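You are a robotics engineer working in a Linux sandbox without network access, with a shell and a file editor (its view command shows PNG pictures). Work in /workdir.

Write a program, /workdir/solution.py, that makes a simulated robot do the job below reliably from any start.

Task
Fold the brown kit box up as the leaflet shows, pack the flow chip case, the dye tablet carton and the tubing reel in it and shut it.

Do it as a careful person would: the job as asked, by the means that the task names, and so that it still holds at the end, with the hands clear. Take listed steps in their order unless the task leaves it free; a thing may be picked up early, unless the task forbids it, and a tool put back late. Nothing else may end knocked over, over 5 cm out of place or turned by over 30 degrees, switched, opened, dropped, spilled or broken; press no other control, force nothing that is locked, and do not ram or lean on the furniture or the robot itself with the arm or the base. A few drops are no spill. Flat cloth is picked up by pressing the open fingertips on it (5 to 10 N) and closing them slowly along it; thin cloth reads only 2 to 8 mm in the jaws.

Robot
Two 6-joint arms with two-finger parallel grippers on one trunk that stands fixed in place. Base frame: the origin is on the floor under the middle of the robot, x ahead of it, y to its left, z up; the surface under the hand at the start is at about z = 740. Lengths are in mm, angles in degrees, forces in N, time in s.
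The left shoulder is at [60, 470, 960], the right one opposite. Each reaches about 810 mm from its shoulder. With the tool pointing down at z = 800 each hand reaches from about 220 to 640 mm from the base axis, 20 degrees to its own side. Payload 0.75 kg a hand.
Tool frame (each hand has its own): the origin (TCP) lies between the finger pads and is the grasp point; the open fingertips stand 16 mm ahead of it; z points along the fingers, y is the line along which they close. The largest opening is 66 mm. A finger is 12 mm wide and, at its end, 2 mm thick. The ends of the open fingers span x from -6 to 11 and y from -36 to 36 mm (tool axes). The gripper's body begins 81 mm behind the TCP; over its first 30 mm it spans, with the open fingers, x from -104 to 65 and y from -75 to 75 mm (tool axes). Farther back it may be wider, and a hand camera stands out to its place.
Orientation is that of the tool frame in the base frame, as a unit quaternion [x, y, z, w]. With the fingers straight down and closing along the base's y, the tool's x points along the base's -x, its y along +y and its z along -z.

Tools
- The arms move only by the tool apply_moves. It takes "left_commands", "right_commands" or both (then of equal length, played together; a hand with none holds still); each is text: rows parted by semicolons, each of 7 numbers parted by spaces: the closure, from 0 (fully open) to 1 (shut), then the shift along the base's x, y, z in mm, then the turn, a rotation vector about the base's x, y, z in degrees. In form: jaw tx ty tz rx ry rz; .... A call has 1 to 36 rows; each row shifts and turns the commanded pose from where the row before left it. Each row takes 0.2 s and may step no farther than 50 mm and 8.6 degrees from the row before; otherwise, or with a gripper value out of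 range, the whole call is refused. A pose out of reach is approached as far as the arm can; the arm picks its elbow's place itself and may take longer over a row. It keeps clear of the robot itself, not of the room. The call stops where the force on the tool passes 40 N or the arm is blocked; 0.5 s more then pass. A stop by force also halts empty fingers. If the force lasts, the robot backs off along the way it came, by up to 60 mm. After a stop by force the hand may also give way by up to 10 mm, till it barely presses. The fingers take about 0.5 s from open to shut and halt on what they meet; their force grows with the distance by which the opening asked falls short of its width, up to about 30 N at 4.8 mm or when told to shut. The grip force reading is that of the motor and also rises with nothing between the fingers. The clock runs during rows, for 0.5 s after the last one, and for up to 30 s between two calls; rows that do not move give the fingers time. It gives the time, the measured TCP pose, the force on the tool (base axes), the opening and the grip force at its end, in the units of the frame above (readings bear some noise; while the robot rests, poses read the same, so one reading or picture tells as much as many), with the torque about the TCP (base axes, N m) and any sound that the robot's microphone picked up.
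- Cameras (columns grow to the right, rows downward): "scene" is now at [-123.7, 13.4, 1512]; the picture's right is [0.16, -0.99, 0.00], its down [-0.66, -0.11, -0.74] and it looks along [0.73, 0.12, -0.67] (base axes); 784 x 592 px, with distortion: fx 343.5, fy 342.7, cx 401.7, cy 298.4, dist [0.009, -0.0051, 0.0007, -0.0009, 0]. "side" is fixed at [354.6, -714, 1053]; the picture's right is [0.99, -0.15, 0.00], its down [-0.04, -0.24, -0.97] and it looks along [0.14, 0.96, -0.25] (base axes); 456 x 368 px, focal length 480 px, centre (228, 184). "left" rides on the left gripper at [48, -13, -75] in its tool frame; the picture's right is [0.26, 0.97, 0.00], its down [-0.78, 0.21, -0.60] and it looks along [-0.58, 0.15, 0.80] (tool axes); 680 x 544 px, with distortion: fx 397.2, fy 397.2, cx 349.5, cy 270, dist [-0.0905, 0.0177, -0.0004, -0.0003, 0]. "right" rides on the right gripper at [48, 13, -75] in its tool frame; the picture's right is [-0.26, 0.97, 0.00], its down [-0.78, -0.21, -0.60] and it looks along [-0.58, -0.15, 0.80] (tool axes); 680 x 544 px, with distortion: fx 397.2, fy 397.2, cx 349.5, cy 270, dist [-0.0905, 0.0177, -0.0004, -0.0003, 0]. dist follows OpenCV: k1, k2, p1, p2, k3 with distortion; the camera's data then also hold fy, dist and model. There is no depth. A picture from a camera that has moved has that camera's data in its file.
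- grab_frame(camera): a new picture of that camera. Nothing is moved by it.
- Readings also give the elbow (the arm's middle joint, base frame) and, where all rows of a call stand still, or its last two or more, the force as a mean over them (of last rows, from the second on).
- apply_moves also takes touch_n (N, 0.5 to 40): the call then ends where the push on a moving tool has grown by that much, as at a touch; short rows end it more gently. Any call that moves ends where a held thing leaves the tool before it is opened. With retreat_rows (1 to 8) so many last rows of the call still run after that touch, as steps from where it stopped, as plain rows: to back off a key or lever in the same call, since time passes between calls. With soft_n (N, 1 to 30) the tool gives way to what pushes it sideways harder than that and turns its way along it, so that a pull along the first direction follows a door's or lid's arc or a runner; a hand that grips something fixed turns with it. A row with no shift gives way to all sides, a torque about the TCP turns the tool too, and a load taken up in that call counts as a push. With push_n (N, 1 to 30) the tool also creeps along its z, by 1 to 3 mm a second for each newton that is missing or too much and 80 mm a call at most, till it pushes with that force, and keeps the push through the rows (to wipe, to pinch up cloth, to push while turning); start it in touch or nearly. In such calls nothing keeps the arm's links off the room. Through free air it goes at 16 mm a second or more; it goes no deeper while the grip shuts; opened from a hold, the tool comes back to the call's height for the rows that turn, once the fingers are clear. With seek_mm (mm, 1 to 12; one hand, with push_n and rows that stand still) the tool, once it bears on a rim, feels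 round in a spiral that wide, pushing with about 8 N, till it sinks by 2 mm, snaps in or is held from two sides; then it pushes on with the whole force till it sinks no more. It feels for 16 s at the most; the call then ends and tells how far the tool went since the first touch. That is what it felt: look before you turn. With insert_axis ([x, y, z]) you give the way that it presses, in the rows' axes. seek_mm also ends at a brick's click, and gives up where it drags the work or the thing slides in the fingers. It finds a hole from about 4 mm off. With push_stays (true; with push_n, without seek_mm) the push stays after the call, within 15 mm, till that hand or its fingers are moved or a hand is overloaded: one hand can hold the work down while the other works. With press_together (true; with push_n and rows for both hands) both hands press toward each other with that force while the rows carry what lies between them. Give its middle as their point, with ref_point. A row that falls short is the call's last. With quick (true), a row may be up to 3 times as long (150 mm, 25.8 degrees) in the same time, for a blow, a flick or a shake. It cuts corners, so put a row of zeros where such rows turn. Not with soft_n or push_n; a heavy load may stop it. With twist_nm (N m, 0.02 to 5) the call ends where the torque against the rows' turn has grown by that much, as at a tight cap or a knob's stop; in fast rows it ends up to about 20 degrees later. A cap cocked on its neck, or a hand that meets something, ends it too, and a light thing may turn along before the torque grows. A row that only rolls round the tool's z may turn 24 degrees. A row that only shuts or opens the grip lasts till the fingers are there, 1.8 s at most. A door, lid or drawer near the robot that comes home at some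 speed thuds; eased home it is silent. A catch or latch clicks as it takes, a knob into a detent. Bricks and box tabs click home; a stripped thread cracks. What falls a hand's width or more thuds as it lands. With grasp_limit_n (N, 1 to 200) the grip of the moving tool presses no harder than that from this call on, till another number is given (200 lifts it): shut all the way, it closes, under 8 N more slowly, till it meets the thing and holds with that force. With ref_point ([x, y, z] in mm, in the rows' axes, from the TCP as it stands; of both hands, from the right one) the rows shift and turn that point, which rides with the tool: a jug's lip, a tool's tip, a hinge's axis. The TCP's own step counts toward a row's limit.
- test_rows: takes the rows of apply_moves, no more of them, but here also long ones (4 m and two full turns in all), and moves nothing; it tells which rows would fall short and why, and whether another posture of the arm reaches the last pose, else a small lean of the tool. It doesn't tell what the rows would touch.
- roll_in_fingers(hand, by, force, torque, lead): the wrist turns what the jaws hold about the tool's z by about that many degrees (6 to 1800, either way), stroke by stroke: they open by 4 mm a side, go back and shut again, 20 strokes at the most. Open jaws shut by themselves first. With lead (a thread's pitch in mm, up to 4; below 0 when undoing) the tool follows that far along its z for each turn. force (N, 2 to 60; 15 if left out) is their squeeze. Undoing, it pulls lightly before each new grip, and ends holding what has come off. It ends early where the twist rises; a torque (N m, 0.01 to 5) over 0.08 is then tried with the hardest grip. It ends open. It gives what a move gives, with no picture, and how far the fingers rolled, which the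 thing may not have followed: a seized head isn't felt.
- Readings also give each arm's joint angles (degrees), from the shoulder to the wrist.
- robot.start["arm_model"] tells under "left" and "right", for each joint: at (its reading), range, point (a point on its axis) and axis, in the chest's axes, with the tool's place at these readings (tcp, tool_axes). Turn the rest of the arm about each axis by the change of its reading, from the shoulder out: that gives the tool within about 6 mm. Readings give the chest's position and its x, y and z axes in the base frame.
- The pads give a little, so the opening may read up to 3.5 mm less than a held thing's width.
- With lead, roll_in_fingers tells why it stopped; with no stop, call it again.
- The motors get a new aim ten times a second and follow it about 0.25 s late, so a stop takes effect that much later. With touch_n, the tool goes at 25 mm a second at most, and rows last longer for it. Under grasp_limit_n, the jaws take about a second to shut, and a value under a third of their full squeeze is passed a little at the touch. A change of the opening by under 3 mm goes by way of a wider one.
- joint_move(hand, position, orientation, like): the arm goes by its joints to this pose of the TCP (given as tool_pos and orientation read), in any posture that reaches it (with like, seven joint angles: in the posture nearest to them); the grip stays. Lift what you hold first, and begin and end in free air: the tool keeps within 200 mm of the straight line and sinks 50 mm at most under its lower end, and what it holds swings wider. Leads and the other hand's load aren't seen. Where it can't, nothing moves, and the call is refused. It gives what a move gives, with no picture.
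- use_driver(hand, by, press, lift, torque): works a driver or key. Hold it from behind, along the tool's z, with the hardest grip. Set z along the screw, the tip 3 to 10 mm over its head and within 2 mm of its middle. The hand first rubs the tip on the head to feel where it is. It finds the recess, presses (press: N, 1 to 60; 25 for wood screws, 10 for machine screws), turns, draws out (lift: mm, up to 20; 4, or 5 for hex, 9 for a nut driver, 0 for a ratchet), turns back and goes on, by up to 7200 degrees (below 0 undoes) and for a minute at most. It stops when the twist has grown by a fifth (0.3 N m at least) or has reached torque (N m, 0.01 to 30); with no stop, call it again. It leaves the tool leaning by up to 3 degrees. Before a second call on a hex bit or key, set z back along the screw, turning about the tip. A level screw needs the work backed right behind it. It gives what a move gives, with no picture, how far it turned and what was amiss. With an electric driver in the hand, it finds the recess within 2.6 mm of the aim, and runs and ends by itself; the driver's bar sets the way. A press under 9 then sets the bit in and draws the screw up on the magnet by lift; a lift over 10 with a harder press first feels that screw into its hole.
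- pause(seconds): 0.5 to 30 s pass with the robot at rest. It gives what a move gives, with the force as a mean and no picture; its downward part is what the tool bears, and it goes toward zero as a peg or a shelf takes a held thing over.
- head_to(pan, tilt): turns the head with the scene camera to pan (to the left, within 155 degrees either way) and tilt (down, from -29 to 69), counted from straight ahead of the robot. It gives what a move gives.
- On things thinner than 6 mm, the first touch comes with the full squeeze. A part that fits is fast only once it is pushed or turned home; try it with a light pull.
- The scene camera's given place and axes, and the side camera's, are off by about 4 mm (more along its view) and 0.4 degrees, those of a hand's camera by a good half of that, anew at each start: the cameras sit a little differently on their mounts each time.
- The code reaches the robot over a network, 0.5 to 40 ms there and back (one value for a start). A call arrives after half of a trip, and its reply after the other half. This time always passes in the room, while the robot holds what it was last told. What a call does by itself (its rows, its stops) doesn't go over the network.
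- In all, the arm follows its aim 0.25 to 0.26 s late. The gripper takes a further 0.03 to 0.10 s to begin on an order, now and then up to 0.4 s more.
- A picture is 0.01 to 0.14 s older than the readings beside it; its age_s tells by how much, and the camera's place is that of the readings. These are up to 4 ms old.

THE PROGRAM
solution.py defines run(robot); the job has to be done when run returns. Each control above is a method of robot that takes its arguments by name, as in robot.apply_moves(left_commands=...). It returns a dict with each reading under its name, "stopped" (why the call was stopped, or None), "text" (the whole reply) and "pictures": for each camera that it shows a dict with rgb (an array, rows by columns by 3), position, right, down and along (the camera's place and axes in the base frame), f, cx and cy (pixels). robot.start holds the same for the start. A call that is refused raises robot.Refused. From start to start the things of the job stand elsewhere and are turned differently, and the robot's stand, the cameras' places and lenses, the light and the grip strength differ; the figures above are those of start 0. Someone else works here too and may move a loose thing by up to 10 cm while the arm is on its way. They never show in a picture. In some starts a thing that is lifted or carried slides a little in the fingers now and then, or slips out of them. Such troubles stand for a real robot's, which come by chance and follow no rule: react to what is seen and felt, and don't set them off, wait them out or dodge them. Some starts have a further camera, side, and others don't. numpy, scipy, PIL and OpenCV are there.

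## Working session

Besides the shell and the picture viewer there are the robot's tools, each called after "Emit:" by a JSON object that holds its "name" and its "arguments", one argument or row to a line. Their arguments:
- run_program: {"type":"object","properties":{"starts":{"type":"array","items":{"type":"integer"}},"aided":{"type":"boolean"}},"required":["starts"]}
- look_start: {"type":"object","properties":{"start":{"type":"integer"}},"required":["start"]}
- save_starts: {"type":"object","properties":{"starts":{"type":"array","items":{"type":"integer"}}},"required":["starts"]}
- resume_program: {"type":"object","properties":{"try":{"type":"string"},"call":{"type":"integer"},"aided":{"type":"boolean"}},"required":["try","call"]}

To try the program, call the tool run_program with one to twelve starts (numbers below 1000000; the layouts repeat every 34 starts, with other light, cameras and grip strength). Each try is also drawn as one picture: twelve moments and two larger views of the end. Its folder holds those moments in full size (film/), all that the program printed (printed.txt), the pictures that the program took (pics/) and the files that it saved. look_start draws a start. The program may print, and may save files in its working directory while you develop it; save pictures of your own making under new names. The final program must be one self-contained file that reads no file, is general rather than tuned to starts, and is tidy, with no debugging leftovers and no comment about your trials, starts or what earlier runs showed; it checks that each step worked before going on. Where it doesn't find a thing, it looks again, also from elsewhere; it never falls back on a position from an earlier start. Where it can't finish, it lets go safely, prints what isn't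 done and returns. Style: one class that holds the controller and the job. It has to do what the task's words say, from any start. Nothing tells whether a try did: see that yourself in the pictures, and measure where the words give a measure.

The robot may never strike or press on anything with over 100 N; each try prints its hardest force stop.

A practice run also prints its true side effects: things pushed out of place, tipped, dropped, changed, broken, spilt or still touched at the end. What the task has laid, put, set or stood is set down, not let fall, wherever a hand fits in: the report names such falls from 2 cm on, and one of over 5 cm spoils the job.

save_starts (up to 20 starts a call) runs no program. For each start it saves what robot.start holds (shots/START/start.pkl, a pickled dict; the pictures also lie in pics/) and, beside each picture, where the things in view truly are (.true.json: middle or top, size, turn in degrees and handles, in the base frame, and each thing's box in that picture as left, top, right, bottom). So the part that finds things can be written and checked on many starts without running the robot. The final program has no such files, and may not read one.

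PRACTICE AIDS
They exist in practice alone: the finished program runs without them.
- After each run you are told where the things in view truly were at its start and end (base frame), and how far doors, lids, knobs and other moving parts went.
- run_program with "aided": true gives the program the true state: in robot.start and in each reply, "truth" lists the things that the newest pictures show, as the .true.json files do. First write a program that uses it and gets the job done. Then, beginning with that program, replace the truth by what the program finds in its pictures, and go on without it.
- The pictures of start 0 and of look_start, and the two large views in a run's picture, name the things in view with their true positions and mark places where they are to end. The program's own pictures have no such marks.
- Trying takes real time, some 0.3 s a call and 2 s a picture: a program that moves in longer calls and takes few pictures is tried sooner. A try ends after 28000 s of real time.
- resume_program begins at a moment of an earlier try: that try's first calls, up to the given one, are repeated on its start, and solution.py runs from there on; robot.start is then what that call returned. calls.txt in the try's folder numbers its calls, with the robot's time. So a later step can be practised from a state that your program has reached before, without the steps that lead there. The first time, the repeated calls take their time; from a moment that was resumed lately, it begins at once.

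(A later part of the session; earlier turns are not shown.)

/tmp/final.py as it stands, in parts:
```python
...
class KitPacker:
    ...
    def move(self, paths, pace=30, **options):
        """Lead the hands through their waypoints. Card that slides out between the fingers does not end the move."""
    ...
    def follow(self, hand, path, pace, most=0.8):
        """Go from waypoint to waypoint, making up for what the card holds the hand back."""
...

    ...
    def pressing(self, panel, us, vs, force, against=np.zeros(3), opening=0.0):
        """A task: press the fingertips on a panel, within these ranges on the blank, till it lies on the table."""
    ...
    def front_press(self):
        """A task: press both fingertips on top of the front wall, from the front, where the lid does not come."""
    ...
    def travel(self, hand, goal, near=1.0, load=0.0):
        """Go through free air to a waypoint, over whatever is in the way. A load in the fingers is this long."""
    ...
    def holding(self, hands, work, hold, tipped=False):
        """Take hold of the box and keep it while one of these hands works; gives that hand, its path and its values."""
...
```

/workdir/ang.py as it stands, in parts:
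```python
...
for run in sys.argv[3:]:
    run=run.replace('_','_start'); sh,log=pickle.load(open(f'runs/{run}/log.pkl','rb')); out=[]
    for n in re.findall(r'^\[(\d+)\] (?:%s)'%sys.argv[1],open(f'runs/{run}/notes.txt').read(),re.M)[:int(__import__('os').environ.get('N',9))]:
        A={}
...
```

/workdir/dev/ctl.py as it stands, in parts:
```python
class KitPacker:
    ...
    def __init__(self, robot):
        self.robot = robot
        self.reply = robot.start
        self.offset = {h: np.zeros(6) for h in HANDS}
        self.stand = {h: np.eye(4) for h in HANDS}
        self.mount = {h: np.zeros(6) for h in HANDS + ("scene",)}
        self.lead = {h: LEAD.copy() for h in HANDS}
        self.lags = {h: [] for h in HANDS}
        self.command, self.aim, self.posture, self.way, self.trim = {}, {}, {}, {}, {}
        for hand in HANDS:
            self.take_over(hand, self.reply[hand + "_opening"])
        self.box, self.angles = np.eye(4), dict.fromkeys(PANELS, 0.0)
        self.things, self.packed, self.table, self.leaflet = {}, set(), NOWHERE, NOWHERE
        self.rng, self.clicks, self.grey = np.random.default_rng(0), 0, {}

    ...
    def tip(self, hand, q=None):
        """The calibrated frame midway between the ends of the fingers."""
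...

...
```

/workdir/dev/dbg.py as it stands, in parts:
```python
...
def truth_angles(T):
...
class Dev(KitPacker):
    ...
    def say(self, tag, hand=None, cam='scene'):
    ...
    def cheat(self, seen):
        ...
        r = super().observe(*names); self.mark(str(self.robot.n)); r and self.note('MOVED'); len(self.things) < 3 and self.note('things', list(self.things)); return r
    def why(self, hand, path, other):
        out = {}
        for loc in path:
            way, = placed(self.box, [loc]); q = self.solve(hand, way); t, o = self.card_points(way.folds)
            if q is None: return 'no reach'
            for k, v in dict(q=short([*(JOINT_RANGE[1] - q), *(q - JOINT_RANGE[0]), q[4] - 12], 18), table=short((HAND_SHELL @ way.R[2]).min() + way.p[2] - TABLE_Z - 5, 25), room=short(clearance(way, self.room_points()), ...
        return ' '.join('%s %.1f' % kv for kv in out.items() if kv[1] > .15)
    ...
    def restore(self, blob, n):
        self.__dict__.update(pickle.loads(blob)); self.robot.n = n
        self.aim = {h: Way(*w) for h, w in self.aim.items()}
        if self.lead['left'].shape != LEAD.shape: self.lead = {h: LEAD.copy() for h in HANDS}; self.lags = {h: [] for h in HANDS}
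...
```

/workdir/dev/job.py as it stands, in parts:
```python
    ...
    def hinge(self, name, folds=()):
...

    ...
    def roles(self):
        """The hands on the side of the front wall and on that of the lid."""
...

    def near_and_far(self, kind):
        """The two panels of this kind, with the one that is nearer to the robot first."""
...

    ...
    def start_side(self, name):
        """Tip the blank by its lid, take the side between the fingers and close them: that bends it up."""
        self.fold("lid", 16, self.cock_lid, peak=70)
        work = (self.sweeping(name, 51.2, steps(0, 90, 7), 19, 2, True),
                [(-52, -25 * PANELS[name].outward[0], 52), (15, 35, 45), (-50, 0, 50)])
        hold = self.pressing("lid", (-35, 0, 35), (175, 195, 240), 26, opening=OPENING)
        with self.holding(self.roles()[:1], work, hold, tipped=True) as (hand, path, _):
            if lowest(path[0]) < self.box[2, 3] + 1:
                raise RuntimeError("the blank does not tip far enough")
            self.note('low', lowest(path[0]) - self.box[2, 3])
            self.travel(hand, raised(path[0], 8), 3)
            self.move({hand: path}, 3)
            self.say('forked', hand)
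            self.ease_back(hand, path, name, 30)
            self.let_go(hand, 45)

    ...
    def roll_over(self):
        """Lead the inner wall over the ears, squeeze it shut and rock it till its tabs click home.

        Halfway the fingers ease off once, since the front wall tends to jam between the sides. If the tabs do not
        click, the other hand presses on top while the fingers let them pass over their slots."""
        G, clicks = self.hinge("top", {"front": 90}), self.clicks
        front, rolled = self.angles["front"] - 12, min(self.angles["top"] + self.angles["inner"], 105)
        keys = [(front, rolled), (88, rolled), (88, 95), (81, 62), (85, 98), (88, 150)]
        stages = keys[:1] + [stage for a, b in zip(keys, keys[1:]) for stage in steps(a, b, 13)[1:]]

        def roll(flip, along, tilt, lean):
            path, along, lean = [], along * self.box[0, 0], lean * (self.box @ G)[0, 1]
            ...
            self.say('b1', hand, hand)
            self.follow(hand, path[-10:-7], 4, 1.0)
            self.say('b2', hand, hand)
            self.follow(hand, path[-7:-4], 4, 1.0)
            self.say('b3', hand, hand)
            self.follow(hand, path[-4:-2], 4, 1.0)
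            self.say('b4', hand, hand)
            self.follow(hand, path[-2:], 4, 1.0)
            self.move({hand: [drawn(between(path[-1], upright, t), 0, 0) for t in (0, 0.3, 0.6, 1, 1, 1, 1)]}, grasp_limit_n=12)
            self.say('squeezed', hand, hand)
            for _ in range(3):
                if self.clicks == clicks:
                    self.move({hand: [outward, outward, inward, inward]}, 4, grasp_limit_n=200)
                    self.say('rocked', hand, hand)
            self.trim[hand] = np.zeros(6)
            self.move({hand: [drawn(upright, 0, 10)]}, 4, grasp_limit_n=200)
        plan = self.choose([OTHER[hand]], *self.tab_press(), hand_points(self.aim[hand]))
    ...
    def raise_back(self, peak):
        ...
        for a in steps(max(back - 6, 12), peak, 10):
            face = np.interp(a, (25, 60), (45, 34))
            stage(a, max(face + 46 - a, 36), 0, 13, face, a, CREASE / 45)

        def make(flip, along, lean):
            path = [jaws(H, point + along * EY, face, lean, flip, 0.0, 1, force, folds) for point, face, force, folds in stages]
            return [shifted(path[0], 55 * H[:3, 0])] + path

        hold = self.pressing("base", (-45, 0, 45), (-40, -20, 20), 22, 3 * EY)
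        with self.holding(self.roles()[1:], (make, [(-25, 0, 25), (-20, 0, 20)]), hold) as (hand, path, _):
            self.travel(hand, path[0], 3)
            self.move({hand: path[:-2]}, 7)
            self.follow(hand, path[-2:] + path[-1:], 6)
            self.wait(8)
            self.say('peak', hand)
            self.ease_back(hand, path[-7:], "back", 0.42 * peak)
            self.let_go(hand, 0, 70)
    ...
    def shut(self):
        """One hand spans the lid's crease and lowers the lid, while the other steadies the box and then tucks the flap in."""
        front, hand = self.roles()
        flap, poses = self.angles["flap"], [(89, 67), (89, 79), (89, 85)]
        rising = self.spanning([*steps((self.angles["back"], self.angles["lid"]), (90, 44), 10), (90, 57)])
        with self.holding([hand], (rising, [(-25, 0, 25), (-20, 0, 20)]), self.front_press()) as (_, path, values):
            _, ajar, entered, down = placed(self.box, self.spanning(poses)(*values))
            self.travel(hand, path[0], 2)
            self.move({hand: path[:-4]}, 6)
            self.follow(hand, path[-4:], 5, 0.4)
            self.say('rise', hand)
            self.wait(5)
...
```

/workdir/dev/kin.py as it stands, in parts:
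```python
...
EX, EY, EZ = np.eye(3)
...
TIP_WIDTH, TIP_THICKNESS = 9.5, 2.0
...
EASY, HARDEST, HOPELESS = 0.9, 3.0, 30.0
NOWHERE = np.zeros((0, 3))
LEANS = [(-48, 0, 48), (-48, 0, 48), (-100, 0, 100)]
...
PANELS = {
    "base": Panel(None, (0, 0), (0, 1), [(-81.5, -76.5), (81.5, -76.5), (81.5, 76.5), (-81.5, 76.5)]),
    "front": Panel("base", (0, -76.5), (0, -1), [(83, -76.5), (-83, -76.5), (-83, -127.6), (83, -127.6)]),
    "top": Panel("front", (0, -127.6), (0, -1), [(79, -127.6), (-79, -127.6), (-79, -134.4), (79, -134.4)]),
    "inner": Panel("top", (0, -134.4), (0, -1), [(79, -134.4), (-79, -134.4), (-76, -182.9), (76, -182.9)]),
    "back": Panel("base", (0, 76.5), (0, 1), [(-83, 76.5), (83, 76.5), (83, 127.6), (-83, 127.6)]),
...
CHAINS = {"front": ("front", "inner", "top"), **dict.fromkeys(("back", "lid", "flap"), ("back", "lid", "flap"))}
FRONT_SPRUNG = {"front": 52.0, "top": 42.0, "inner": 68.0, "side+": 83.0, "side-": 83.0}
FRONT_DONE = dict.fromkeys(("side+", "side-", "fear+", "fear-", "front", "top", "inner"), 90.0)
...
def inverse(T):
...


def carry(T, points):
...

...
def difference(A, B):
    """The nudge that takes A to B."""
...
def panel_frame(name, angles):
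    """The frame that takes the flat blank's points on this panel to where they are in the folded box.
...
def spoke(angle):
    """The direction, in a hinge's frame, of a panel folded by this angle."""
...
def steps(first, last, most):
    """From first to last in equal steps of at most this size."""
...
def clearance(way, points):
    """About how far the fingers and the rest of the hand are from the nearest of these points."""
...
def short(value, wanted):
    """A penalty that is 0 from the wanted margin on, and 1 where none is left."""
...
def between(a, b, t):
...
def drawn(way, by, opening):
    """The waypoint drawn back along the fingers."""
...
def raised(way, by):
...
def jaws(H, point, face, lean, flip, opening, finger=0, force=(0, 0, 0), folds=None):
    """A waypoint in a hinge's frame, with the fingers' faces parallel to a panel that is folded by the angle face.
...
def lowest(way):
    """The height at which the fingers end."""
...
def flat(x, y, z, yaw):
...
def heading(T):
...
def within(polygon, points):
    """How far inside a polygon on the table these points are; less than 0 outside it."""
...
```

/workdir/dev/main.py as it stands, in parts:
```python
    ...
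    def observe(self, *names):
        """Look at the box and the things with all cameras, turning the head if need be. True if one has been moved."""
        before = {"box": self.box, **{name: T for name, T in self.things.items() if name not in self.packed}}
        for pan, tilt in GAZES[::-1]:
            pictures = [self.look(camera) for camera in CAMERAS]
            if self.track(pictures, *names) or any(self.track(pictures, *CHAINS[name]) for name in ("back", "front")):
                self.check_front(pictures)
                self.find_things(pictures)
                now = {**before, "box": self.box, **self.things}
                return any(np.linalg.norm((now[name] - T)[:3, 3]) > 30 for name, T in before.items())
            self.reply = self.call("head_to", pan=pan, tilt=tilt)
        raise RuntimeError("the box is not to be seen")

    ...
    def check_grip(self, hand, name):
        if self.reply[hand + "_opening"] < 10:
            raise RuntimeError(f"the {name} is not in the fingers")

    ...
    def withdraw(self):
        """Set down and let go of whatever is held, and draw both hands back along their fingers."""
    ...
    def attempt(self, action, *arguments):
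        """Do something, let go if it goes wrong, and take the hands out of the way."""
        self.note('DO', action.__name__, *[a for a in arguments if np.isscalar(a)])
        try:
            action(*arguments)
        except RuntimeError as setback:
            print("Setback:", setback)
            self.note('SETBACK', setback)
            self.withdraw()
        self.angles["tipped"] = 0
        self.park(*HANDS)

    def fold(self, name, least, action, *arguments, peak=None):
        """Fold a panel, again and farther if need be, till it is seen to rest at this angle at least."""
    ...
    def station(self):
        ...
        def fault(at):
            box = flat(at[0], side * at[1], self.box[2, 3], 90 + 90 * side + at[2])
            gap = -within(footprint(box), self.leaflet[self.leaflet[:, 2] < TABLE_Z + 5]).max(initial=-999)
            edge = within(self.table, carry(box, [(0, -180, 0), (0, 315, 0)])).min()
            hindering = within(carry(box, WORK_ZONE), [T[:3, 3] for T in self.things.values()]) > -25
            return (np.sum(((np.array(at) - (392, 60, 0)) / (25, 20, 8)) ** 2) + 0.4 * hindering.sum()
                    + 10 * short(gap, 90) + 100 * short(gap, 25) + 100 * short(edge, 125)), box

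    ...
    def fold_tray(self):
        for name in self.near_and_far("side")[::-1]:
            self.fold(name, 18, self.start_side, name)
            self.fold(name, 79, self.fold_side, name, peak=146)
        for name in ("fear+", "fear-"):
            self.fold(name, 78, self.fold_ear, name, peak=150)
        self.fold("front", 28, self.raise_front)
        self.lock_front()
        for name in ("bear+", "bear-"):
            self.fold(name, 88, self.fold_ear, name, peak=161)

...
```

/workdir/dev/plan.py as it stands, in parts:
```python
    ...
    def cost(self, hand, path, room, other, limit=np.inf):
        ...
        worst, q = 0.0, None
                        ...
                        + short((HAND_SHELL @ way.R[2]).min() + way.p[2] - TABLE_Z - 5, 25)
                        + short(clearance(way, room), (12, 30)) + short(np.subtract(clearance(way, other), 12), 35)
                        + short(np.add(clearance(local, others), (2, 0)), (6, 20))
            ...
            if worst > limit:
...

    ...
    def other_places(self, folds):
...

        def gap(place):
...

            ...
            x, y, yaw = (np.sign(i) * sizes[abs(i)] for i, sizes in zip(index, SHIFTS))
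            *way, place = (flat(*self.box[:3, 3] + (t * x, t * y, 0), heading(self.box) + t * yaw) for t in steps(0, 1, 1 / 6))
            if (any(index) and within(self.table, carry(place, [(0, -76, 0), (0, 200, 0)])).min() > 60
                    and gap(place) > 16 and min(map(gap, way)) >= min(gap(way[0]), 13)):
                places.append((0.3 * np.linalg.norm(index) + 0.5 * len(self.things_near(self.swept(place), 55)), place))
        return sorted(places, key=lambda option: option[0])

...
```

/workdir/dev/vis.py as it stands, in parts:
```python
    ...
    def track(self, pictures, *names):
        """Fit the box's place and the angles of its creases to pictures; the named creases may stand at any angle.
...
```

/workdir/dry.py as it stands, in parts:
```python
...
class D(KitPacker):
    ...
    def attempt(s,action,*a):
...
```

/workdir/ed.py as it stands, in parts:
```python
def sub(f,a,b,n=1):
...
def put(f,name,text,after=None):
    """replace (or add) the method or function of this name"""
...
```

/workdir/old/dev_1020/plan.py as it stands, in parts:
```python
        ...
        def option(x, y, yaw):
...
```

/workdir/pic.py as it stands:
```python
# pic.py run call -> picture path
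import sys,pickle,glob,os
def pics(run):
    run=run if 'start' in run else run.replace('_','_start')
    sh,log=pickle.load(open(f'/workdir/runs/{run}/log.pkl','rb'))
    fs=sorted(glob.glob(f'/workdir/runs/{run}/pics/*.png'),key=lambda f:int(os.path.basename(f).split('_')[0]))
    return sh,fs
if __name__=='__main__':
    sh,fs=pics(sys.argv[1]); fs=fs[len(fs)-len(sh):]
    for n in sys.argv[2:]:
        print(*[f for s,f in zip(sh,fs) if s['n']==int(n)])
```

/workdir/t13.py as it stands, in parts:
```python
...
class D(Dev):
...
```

View /tmp/m.png

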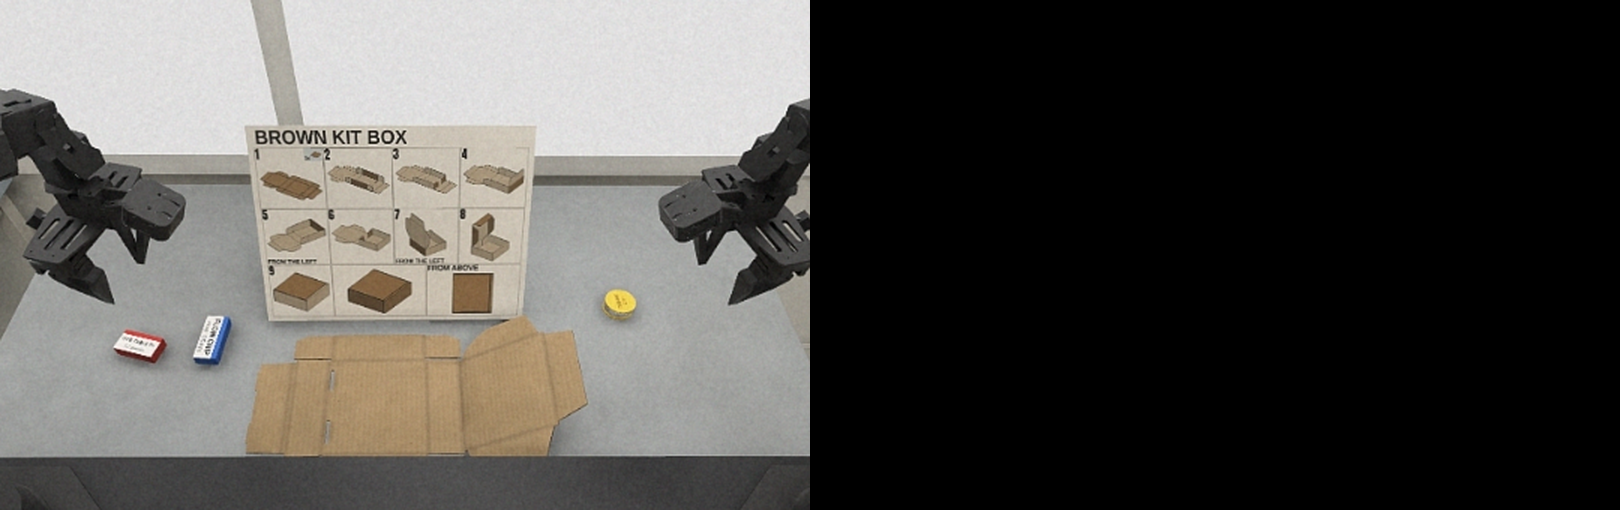

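```bash
cd /workdir && cat > p.py <<'E'
from ed import *
# roll
s=open('dev/job.py').read()
a=s.index('        Halfway the fingers ease off once'); b=s.index('            self.move({hand: [drawn(between(path[-1], upright')
s=s[:a]+'''        The finger lets off halfway and sets on again nearer to the crease: that frees the front wall, which jams the
        sides, and bends the wall's top rather than the inner wall. If the tabs do not click, the other hand presses
        on top while the fingers let them pass over their slots."""
        G, clicks = self.hinge("top", {"front": 90}), self.clicks
        rolled = min(self.angles["top"] + self.angles["inner"], 105)
        keys = [(self.angles["front"] - 12, rolled, 36, 0), (88, rolled, 36, 0)] + ROLL[0 if rolled < 60 else -1:]
        stages = keys[:1] + [stage for a, b in zip(keys, keys[1:]) for stage in steps(a, b, 13)[1:]]

        def roll(flip, along, tilt, lean):
            path, along, lean = [], along * self.box[0, 0], lean * (self.box @ G)[0, 1]
            for a, b, radius, force in stages:
                folds = {"fear+": 90, "fear-": 90, "front": a, "top": min(0.7 * b, 60), "inner": max(0.3 * b, b - 60)}
                T = inverse(G) @ panel_frame("inner", folds)
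                crease, point, edge = carry(T, [(along, PANELS["inner"].crease[1] - r, 0) for r in (0, radius, 49)])
                point[2] = min(point[2], edge[2]) - TIP_THICKNESS if b < 80 else point[2]
                face = -tilt * min((150 - b) / 45, 1) - (88 - a) / 2 * (b > 80)
                opening = max((point[2] - crease[2] + 11) / spoke(face)[0], 30)
                path.append(jaws(G, point, face, lean, flip, opening, 1, T[:3, 2] * force, folds))
            return path + [jaws(G, [up - 5, point[1], 3.4] - 31 * spoke(face), face, lean, flip, 0.0, folds=FRONT_DONE)
                           for face, up in ((-13, 3), (0, 0), (16, -4))]

        free = (np.sort(-self.box[0, 0] * np.array([25, 35, 50])), (55, 58, 62)) if self.packed else ((-45, 0, 45), (10, 40, 62))
        work, hold = (roll, [(30, 38, 44), (14, 20, 30), (0, 15, 22)]), self.pressing("base", *free, 20)
        with self.holding(self.roles()[:1], work, hold) as (hand, (*path, outward, upright, inward), _):
            self.travel(hand, raised(path[0], 20), 3)
            self.follow(hand, path, 5, 1.0)
'''+s[b:]
open('dev/job.py','w').write(s)
sub('kin','FRONT_SPRUNG =','''# Rolling the inner wall over: the front wall's angle, the angle beyond it, the finger's distance from the crease, its force.
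ROLL = [(88, 82, 36, 4), (75, 50, 36, 0), (40, 25, 36, 0), (40, 25, 21, 0), (84, 60, 21, 2), (85, 98, 22, 6),
        (86, 124, 25, 5), (88, 150, 36, 4)]
FRONT_SPRUNG =''')
# start_side
sub('job','self.fold("lid", 16, self.cock_lid, peak=70)','self.fold("lid", 19, self.cock_lid, peak=70)')
sub('job','self.box[2, 3] + 1:','self.box[2, 3] - 7:')
sub('plan','''                        + short(clearance(way, room)''','''                        + short(lowest(local) + 6, 5)
                        + short(clearance(way, room)''')
# places
sub('plan','''            *way, place = (flat(*self.box[:3, 3] + (t * x, t * y, 0), heading(self.box) + t * yaw) for t in steps(0, 1, 1 / 6))
            if (any(index) and within(self.table, carry(place, [(0, -76, 0), (0, 200, 0)])).min() > 60
                    and gap(place) > 16 and min(map(gap, way)) >= min(gap(way[0]), 13)):''','''            *_, place = way = [flat(*self.box[:3, 3] + (t * x, t * y, 0), heading(self.box) + t * yaw) for t in steps(0, 1, 1 / 6)]
            if (any(index) and within(self.table, carry(place, [(0, -76, 0), (0, 200, 0)])).min() > 60
                    and min(map(gap, way)) > min(gap(way[0]) - 1, 15)):''')
sub('plan','return sorted(places, key=lambda option: option[0])','return sorted(places, key=lambda option: option[0])[:200]')
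sub('main','100 * short(gap, 25) + 100 * short(edge, 125))','100 * short([gap, at[0] - 280, edge], (20, 40, 125)))')
# setbacks
sub('main','''            self.withdraw()
        self.angles["tipped"] = 0''','''            self.setbacks += 1
            if self.setbacks > MOST_SETBACKS:
                raise
            self.withdraw()
        self.angles["tipped"] = 0''')
sub('ctl','self.rng, self.clicks, self.grey = np.random.default_rng(0), 0, {}','self.rng, self.clicks, self.setbacks, self.grey = np.random.default_rng(0), 0, 0, {}')
sub('kin','NOWHERE =','MOST_SETBACKS = 12\nNOWHERE =')
# tracking
sub('main','if self.track(pictures, *names) or any(self.track(pictures, *CHAINS[name]) for name in ("back", "front")):','if self.find_box(pictures, names):')
put('vis','find_box','''
    def find_box(self, pictures, names):
        """Track the box from where it was, or else with other creases free and from places round it."""
        before = self.box
        for u, v, free in itertools.product((0, -90, 90), (0, -90, 90), dict.fromkeys((names, CHAINS["back"], CHAINS["front"]))):
            self.box = before @ flat(u, v, 0, 0)
            if self.track(pictures, *free):
                return True
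        self.box = before
        return False
''',after='track')
# shut
sub('job','''        front, hand = self.roles()
        flap, poses''','''        self.fold("back", 32, self.raise_back, peak=84)
        front, hand = self.roles()
        flap, poses''')
sub('job','''        hold = self.pressing("base", (-45, 0, 45), (-40, -20, 20), 22, 3 * EY)''','''        hold = self.front_press() if self.packed else self.pressing("base", (-45, 0, 45), (-40, -20, 20), 22, 3 * EY)''')
sub('dbg','''    def why(''','''    def follow(self, hand, path, *a):
        if not 'inner' in (path[0].folds or {}): return super().follow(hand, path, *a)
        for k, way in enumerate(path):
            super().follow(hand, [way], *a)
            if len(path) - k in (20, 12, 8, 5, 3, 1): self.say('b%d' % (len(path) - k), hand, hand)
    def why(''')
E
python3 p.py; N=9 python3 ang.py 'DO shut' back,lid,flap 060_4 060_16 060_21 060_22 060_23 060_25 060_28 060_29 061_22 061_30 061_35 061_36 061_37 061_40 061_44 | tr '\n' ';'; echo; grep -h "peak.*side" runs/06[01]_start*/notes.txt | grep -E "side.=1" | sed -E 's/.*fear.=(-?[0-9]+).* (side.=[0-9]+).*err \[ *(-?[0-9]+) +-?[0-9]+ +(-?[0-9]+)\].*/\2,\1,e\3,\4/' | cut -c1-24 | sort | tr '\n' ' '
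```

```text
060  4 805: 32 30 61;060 16 766: 38 34 65;060 21 792: 38 27 69;060 22 857: 40 28 68;060 23 795: 38 27 68;060 25 798: 38 32 67;060 28 741: 39 23 70;060 29 742: 40 32 69;061 22 814: 36 25 67;061 30 767: 34 26 67;061 35 778: 38 30 69;061 36 747: 33 23 62;061 37 765: 39 26 66;061 40 800: 40 34 69;061 44 794: 27 25 70;
side+=139,-9,e4,2 side+=139,-9,e4,2 side+=139,-9,e4,3 side+=140,-12,e2,1 side+=141,-14,e2,0 side+=142,-14,e2,1 side+=142,-15,e1,1 side+=142,-15,e2,0 side+=142,-15,e2,2 side+=142,-16,e1,2 side+=143,-18,e2,1 side+=143,-18,e2,2 side+=143,-19,e2,2 side+=143,-20,e0,1 side+=143,-20,e1,1 side+=143,-20,e1,1 side+=143,-20,e1,1 side+=144,-21,e1,1 side+=144,-22,e2,1 side+=145,-24,e0,1 side+=145,-25,e2,0 side-=138,-7,e-5,4 side-=138,-8,e-3,2 side-=138,-8,e-3,3 side-=138,-8,e-4,2 side-=139,-10,e-4,2 side-=139,-10,e-4,2 side-=139,-10,e-4,3 side-=139,-10,e-5,1 side-=139,-8,e-3,3 side-=139,-8,e-4,2 side-=139,-8,e-4,2 side-=139,-8,e-6,1 side-=139,-9,e-3,2 side-=139,-9,e-4,1 side-=139,-9,e-4,2 side-=139,-9,e-4,4 side-=140,-10,e-3,2 side-=140,-11,e-4,2 side-=140,-12,e-3,2 side-=140,-12,e-3,2 side-=141,-12,e-2,4 side-=144,-21,e0,1 
```

```bash
cd /workdir && cat > p.py <<'E'
from ed import *
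sub('job','self.fold("back", 32, self.raise_back, peak=84)','self.fold("back", 57 - self.angles["lid"], self.raise_back, peak=84)')
sub('main','''        for name in self.near_and_far("side")[::-1]:
            self.fold(name, 18, self.start_side, name)
            self.fold(name, 79, self.fold_side, name, peak=146)''','''        for name, peak in zip(self.near_and_far("side")[::-1], (150, 147)):
            self.fold(name, 18, self.start_side, name)
            self.fold(name, 79, self.fold_side, name, peak=peak)''')
sub('dbg',"        self.__dict__.update(pickle.loads(blob)); self.robot.n = n","        self.__dict__.update(pickle.loads(blob)); self.robot.n = n; self.setbacks = 0")
E
python3 p.py; cat > e27.py <<'E'
def experiment(d):
    d.attempt(d.roll_over); d.observe(*CHAINS['front'])
E
cat build.py; OMP_NUM_THREADS=1 timeout 200 python3 dry.py 8; python3 build.py e27.py runs/061_start42 467 && (OMP_NUM_THREADS=1 S=2 L=9 nohup python3 t13.py 061_22 061_30 061_35 061_37 061_40 061_7 060_21 060_28 060_23 061_42 > /tmp/t13.txt 2>&1; OMP_NUM_THREADS=1 timeout 900 python3 dry.py 32 21 > /tmp/dry3.txt 2>&1) > /dev/null 2>&1 & sleep 100
```

```text
import sys,re,os
# build.py experiment.py [rundir tag]
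src=''.join(open('dev/'+f).read() for f in ('kin.py','ctl.py','vis.py','plan.py','job.py','main.py','dbg.py') if os.path.exists('dev/'+f))+open(sys.argv[1]).read()
if len(sys.argv)>2:
    n=int(sys.argv[3]) if sys.argv[3].isdigit() else int(re.findall(r'\[(\d+)\] MARK %s '%re.escape(sys.argv[3]),open(f'runs/{sys.argv[2]}/notes.txt').read())[-1])
    src+='\nRESUME=(%r,%d)\n'%(open(f'runs/{sys.argv[2]}/state_{sys.argv[3]}.pkl','rb').read(),n); print('call',n)
else: src+='\nRESUME=None\n'
open('solution.py','w').write(src); compile(src,'s','exec')
8 (93s): @390,60,180 move_t:tubin<1.7 390,25,180> move_t:tubin/slide=0.1 move_t:tubin/travel=1.2 move_t:tubin/travel=1.2
Traceback (most recent call last):
  File "/workdir/build.py", line 6, in <module>
    src+='\nRESUME=(%r,%d)\n'%(open(f'runs/{sys.argv[2]}/state_{sys.argv[3]}.pkl','rb').read(),n); print('call',n)
                               ~~~~^^^^^^^^^^^^^^^^^^^^^^^^^^^^^^^^^^^^^^^^^^^^^^^^^^^^
FileNotFoundError: [Errno 2] No such file or directory: 'runs/runs/061_start42/state_467.pkl'
```

```bash
cd /workdir && python3 build.py e27.py 061_start42 467; (OMP_NUM_THREADS=1 S=2 L=9 nohup python3 t13.py 061_22 061_30 061_35 061_37 061_40 061_7 060_21 060_28 060_23 061_42 > /tmp/t13.txt 2>&1; OMP_NUM_THREADS=1 timeout 900 python3 dry.py 32 21 > /tmp/dry3.txt 2>&1) > /dev/null 2>&1 &
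```

```text
call 467
```

Emit:
{"name": "resume_program", "arguments": {
  "try": "061_start42",
  "call": 467,
  "aided": true
}}

```text
start 42: the program ran to its end; ended at 1132 s after 72 calls; force stops 0; side effects: none; picture: runs/062_start42/film.png
truly, at the start (base frame, mm): brown kit box middle [395.0, -67.0, 741.0], turned -170.0 degrees; flow chip case middle [415.0, 224.0, 749.0], turned -87.0 degrees; brown kit box inside top [395.0, -69.0, 743.0], turned -170.0 degrees; dye tablet carton middle [320.0, 267.0, 749.0], turned -13.0 degrees; tubing reel middle [276.0, -424.0, 749.0], turned -158.0 degrees; brown kit box lid middle [431.0, -263.0, 741.0], turned to 0.0 degrees (shut 90.0, open 0.0); brown kit box back wall middle [413.0, -168.0, 741.0], turned to -0.0 degrees (shut 90.0, open 0.0); brown kit box right lid wing middle [336.0, -284.0, 741.0], turned to 0.0 degrees (shut 90.0, open 0.0); brown kit box right back ear middle [308.0, -187.0, 741.0], turned to 0.0 degrees (shut 90.0, open 0.0); brown kit box lid flap middle [447.0, -354.0, 741.0], turned to 0.0 degrees (shut 90.0, open 0.0); brown kit box right front ear middle [271.0, 14.0, 741.0], turned to -0.0 degrees (shut 90.0, open 0.0); brown kit box left lid wing middle [526.0, -249.0, 741.0], turned to 0.0 degrees (shut 90.0, open 0.0); brown kit box left back ear middle [519.0, -148.0, 741.0], turned to 0.0 degrees (shut 90.0, open 0.0); brown kit box inner wall middle [366.0, 90.0, 741.0], turned to -0.0 degrees (shut 90.0, open 0.0); brown kit box wall top middle [371.0, 62.0, 741.0], turned to -0.0 degrees (shut 90.0, open 0.0); brown kit box right side middle [290.0, -87.0, 741.0], turned to -0.0 degrees (shut 90.0, open 0.0)
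truly, at the end (base frame, mm): brown kit box middle [413.0, 36.0, 742.0], turned 176.0 degrees; flow chip case middle [451.0, 339.0, 749.0], turned -89.0 degrees; brown kit box inside top [413.0, 34.0, 743.0], turned 176.0 degrees; dye tablet carton middle [318.0, 340.0, 749.0], turned -5.0 degrees; tubing reel middle [276.0, -424.0, 749.0], turned -158.0 degrees; brown kit box lid flap middle [394.0, -241.0, 807.0], turned to 1.0 degrees (shut 90.0, open 0.0); brown kit box right lid wing middle [303.0, -153.0, 772.0], turned to 0.3 degrees (shut 90.0, open 0.0); brown kit box lid middle [400.0, -157.0, 770.0], turned to 23.6 degrees (shut 90.0, open 0.0); brown kit box wall top middle [420.0, 143.0, 785.0], turned to 38.0 degrees (shut 90.0, open 0.0); brown kit box inner wall middle [418.0, 119.0, 797.0], turned to 70.7 degrees (shut 90.0, open 0.0); brown kit box right front ear middle [363.0, 113.0, 770.0], turned to 88.2 degrees (shut 90.0, open 0.0); brown kit box left lid wing middle [496.0, -167.0, 771.0], turned to -2.1 degrees (shut 90.0, open 0.0); brown kit box front wall middle [419.0, 128.0, 762.0], turned to 52.4 degrees (shut 90.0, open 0.0); brown kit box left front ear middle [474.0, 106.0, 771.0], turned to 87.9 degrees (shut 90.0, open 0.0); brown kit box right back ear middle [322.0, -60.0, 767.0], turned to -0.9 degrees (shut 90.0, open 0.0); brown kit box right side middle [329.0, 41.0, 767.0], turned to 84.1 degrees (shut 90.0, open 0.0)
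truly, parts that move: brown kit box lid turns from 90 (shut) to 0 (open) degrees: 0 at the start, 0 to 70.6 on the way, 23.6 at the end; brown kit box back wall turns from 90 (shut) to 0 (open) degrees: -0 at the start, -3.2 to 1 on the way, -0.1 at the end; brown kit box right lid wing turns from 90 (shut) to 0 (open) degrees: 0 at the start, 0 to 0.5 on the way, 0.3 at the end; brown kit box right back ear turns from 90 (shut) to 0 (open) degrees: 0 at the start, -14.7 to 0.9 on the way, -0.9 at the end; brown kit box lid flap turns from 90 (shut) to 0 (open) degrees: 0 at the start, -0.2 to 6 on the way, 1 at the end; brown kit box right front ear turns from 90 (shut) to 0 (open) degrees: -0 at the start, -14.7 to 152.1 on the way, 88.2 at the end; brown kit box left lid wing turns from 90 (shut) to 0 (open) degrees: 0 at the start, -17.5 to 0.2 on the way, -2.1 at the end; brown kit box left back ear turns from 90 (shut) to 0 (open) degrees: 0 at the start, -8.3 to 0.1 on the way, -1.1 at the end
```

```bash
cd /workdir; ./n.sh; cat /tmp/t13.txt | cut -c1-170 | tail -40; cat /tmp/dry3.txt
```

```text
467 roll_over: plan left 0.95 [-1 34 20 0]; b20 fear+=103 fear-=103 front=92 inner=13 top=62 e[1 0 0] F[-1 0 5] o 51; b12 fear+=90 fear-=89 front=52 inner=2 top=30 e[0 -1 0] F[0 0 1] o 30; b8 fear-=92 front=89 top=35 e[0 -2 1] F[3 -3 1] o 30; b5 fear+=101 fear-=99 inner=15 top=58 e[0 0 5] F[3 -4 12] o 36; b3 inner=48 top=51 e[-1 0 10] F[12 -10 24] o 33; b1 fear+=89 fear-=89 inner=85 side+=88 side-=88 top=70 e[0 0 -4] F[2 -1 3] o 30; squeezed inner=106 e[0 3 1] F[1 -2 10] o 12; rocked inner=114 top=65 e[-1 8 4] F[2 -1 4] o 13; rocked inner=118 top=62 e[-1 8 4] F[3 -3 4] o 13; rocked e[-1 8 3] F[6 -3 6] o 14; press 0.62 [1 55 -20 48]; pressed box=[413 40 743 176 1] inner=115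 e[0 5 -8] F[2 5 23] o 0; => box=[413 36 742 176 0] front=52 inner=71 side+=84 side-=82 top=38;
061_22 557 3 ('back',) [0.3 1.7 0.3] {'flap': '27-14'} sc 0.94 0.99 from [ 0.  3. -2.]
061_22 704 2 () [-0.3  7.2 -0.7] {} sc 0.90 0.90 from [-0.  2. -0.]
061_22 821 2 () [-1.2 -2.4 -0.1] {'flap': '66+13'} sc 0.92 0.97 from [-0.  3. -0.]
061_30 251 2 () [ 1.1  0.8 -0.6] {'bear+': '-10+10', 'fear+': '-10+10'} sc 0.93 0.95 from [ 0.  1. -0.]
061_30 287 2 () [ 0.9  0.8 -0.5] {'bear+': '-10+10'} sc 0.95 0.98 from [0. 1. 0.]
061_30 319 2 () [ 0.7  0.9 -0.4] {'bear+': '-10+10'} sc 0.95 0.98 from [-1. -0. -0.]
061_30 354 2 () [-0.1  0.8 -0.6] {'bear+': '-10+10'} sc 0.96 0.98 from [-0.  1. -0.]
061_30 400 2 () [ 0.1  3.6 -0.2] {'bear+': '-10+10'} sc 0.97 0.98 from [ 0. -0.  0.]
061_30 642 2 () [-1.1  6.2 -1.6] {} sc 0.93 0.97 from [-1.  1. -0.]
061_35 548 2 () [ 0.   6.4 -0. ] {} sc 0.91 0.97 from [-0. -0.  0.]
061_35 820 3 ('back',) [0.1 0.7 0.5] {'flap': '85-14', 'wing+': '93-10'} sc 0.92 0.98 from [-0.  4. -1.]
061_37 518 2 () [-0.4  5.7  0.3] {} sc 0.89 0.98 from [-0. -0.  0.]
061_37 537 2 () [ 0.1  4.7 -1.1] {} sc 0.91 0.96 from [1. 0. 0.]
061_37 561 2 () [ 1.5  7.2 -0.3] {} sc 0.90 0.97 from [ 1. -1.  0.]
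061_37 661 2 () [ 0.7  6.6 -0.6] {} sc 0.89 0.93 from [1. 1. 0.]
061_40 840 3 ('back',) [-0.7  1.5  0. ] {'lid': '94+10'} sc 0.92 0.98 from [-1.  3. -0.]
060_21 498 2 () [0.6 4.9 0.1] {} sc 0.95 0.98 from [ 0. -0.  0.]
060_21 556 2 () [ 0.8  5.7 -0.2] {} sc 0.89 0.98 from [0. 2. 0.]
060_21 574 2 () [ 0.5 10.5  0.2] {} sc 0.86 0.95 from [1. 1. 1.]
060_21 641 2 () [1.8 4.8 0.4] {} sc 0.93 0.97 from [0. 1. 0.]
060_28 501 2 () [-0.6 -5.5 -0.4] {} sc 0.92 0.96 from [1. 1. 0.]
060_28 576 2 () [-0.9  5.  -1.7] {} sc 0.89 0.94 from [1. 2. 0.]
060_28 716 1 () [ -2.3 -12.4   0.3] {} sc 0.81 0.89 from [1. 2. 0.]
060_28 741 3 () [ 0.7 -3.4  0.1] {'lid': '23-10'} sc 0.93 0.96 from [1. 3. 0.]
060_28 748 2 () [ -1.  -14.7  -0.4] {'flap': '69+16'} sc 0.88 0.90 from [1. 6. 0.]
060_23 640 2 () [0.9 5.2 0.4] {} sc 0.85 0.87 from [0. 1. 0.]
2 cams n 188 pose mean [ 0.21  1.05 -0.15] rms [0.71 2.71 0.38] evals 0 t 0.3 min score 0.85
3 cams n 152 pose mean [0.04 0.37 0.02] rms [0.52 0.96 0.16] evals 0 t 0.9 min score 0.91
front +0.2~0.7 inner +1.0~1.6 back -0.3~7.4 lid +2.1~4.0 flap -0.2~7.9 side+ -0.1~1.6 side- +0.8~3.7 fear+ +0.4~1.0 fear- +1.5~2.6 wing+ +0.6~1.4 wing- +1.8~3.6
32 (683s): @320,60,180 cock_l:<8.1 320,260,180> @320,260,180 start_:side+<7.1 370,295,168> start_:side+/slide=0.9 fold_s:side+<51.0 345,165,168> fold_s:side+/slide=1.2 fold_s:side+=1.4 fold_e:fear+=1.8 fold_e:fear-<1.9 295,130,180> fold_e:bear+<1.7 320,130,180> lead_p:wing-<2.4 320,-70,180> fold_o:wing+<7.0 320,0,192>
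21 (249s): @325,60,180 start_:side+<7.0 375,95,168> @375,95,168 roll_o:<2.3 375,130,168> fold_o:wing+<1.6 375,130,180> move_t:tubin<5.2 350,60,168> move_t:tubin/slide=0.1
```

```bash
cd /workdir; cat > t22.py <<'E'
from t13 import *
import re
for run in sys.argv[1:]:
    run=run.replace('_','_start'); sh,log=pickle.load(open(f'runs/{run}/log.pkl','rb')); out=[]; A={}; 
    ns=list(map(int,re.findall(r'^\[(\d+)\] b\d',open(f'runs/{run}/notes.txt').read(),re.M)))[:int(os.environ.get('N',4))]
    for x in sh:
        if 'brown kit box' in x['truth']: A.update(truth_angles(x['truth']))
        if x['n'] in ns:
            d=D(x['state']); d.reply=x['reply']; b0=d.box; d.robot=type('R',(),{'truth':x['truth']}); d.cheat(x['truth']); h=x['name']
            T=d.tip(h); o=d.reply[h+'_opening']; P=inverse(d.box@panel_frame('inner',A))
            p=min((carry(P,T[:3,3]+s*T[:3,1]*o/2) for s in (1,-1)),key=lambda p:p[1])
            out.append('%d/%d/%d r%d n%+.0f dv%+.0f'%(A['front'],A['top'],A['inner'],-134.4-p[1],p[2],difference(b0,d.box)[1]))
    print(run[:3]+run[9:].rjust(3),' | '.join(out))
E
python3 t22.py 061_22 061_27 061_30 061_35 061_36 061_37 061_40 061_42 061_44; N=6 python3 t22.py 062_42
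```

```text
061 22 90/64/26 r33 n-1 dv+0 | 81/44/13 r32 n-1 dv+0 | 84/72/25 r34 n-1 dv+0 | 86/89/32 r33 n-1 dv-0
061 27 88/71/22 r35 n-0 dv-1 | 79/49/11 r36 n-1 dv-1 | 83/74/22 r37 n+0 dv-1 | 85/88/30 r35 n-0 dv-1
061 30 91/62/25 r34 n+0 dv+0 | 81/44/12 r32 n+1 dv+0 | 86/69/25 r33 n+0 dv+0 | 87/91/29 r32 n-1 dv+0
061 35 91/58/27 r34 n-1 dv-0 | 83/40/13 r31 n-1 dv-0 | 87/66/25 r32 n-1 dv-0 | 87/93/29 r30 n-1 dv-0
061 36 91/58/31 r34 n-1 dv+0 | 80/42/17 r34 n-2 dv+0 | 84/68/31 r33 n-1 dv+0 | 87/88/36 r31 n-1 dv+0
061 37 91/57/29 r33 n-0 dv+0 | 80/43/16 r32 n-1 dv+0 | 86/63/31 r33 n-0 dv+0 | 86/85/38 r32 n-1 dv+0
061 40 88/77/14 r35 n-1 dv+1 | 80/53/4 r33 n-1 dv+1 | 82/84/10 r35 n-0 dv+1 | 84/84/36 r34 n-1 dv+1
061 42 91/49/42 r32 n-0 dv+0 | 83/33/23 r31 n-1 dv+0 | 88/52/39 r33 n-0 dv+0 | 87/55/71 r35 n-1 dv+0
061 44 91/58/31 r34 n-0 dv+0 | 82/38/16 r33 n-1 dv+0 | 86/60/31 r33 n-0 dv-0 | 86/83/40 r32 n-1 dv+0
062 42 91/61/12 r32 n+0 dv+1 | 51/29/1 r14 n-32 dv+1 | 89/34/1 r15 n-1 dv+1 | 91/57/15 r16 n+0 dv+1 | 91/50/48 r16 n+1 dv+1 | 88/69/85 r37 n-0 dv+1
```

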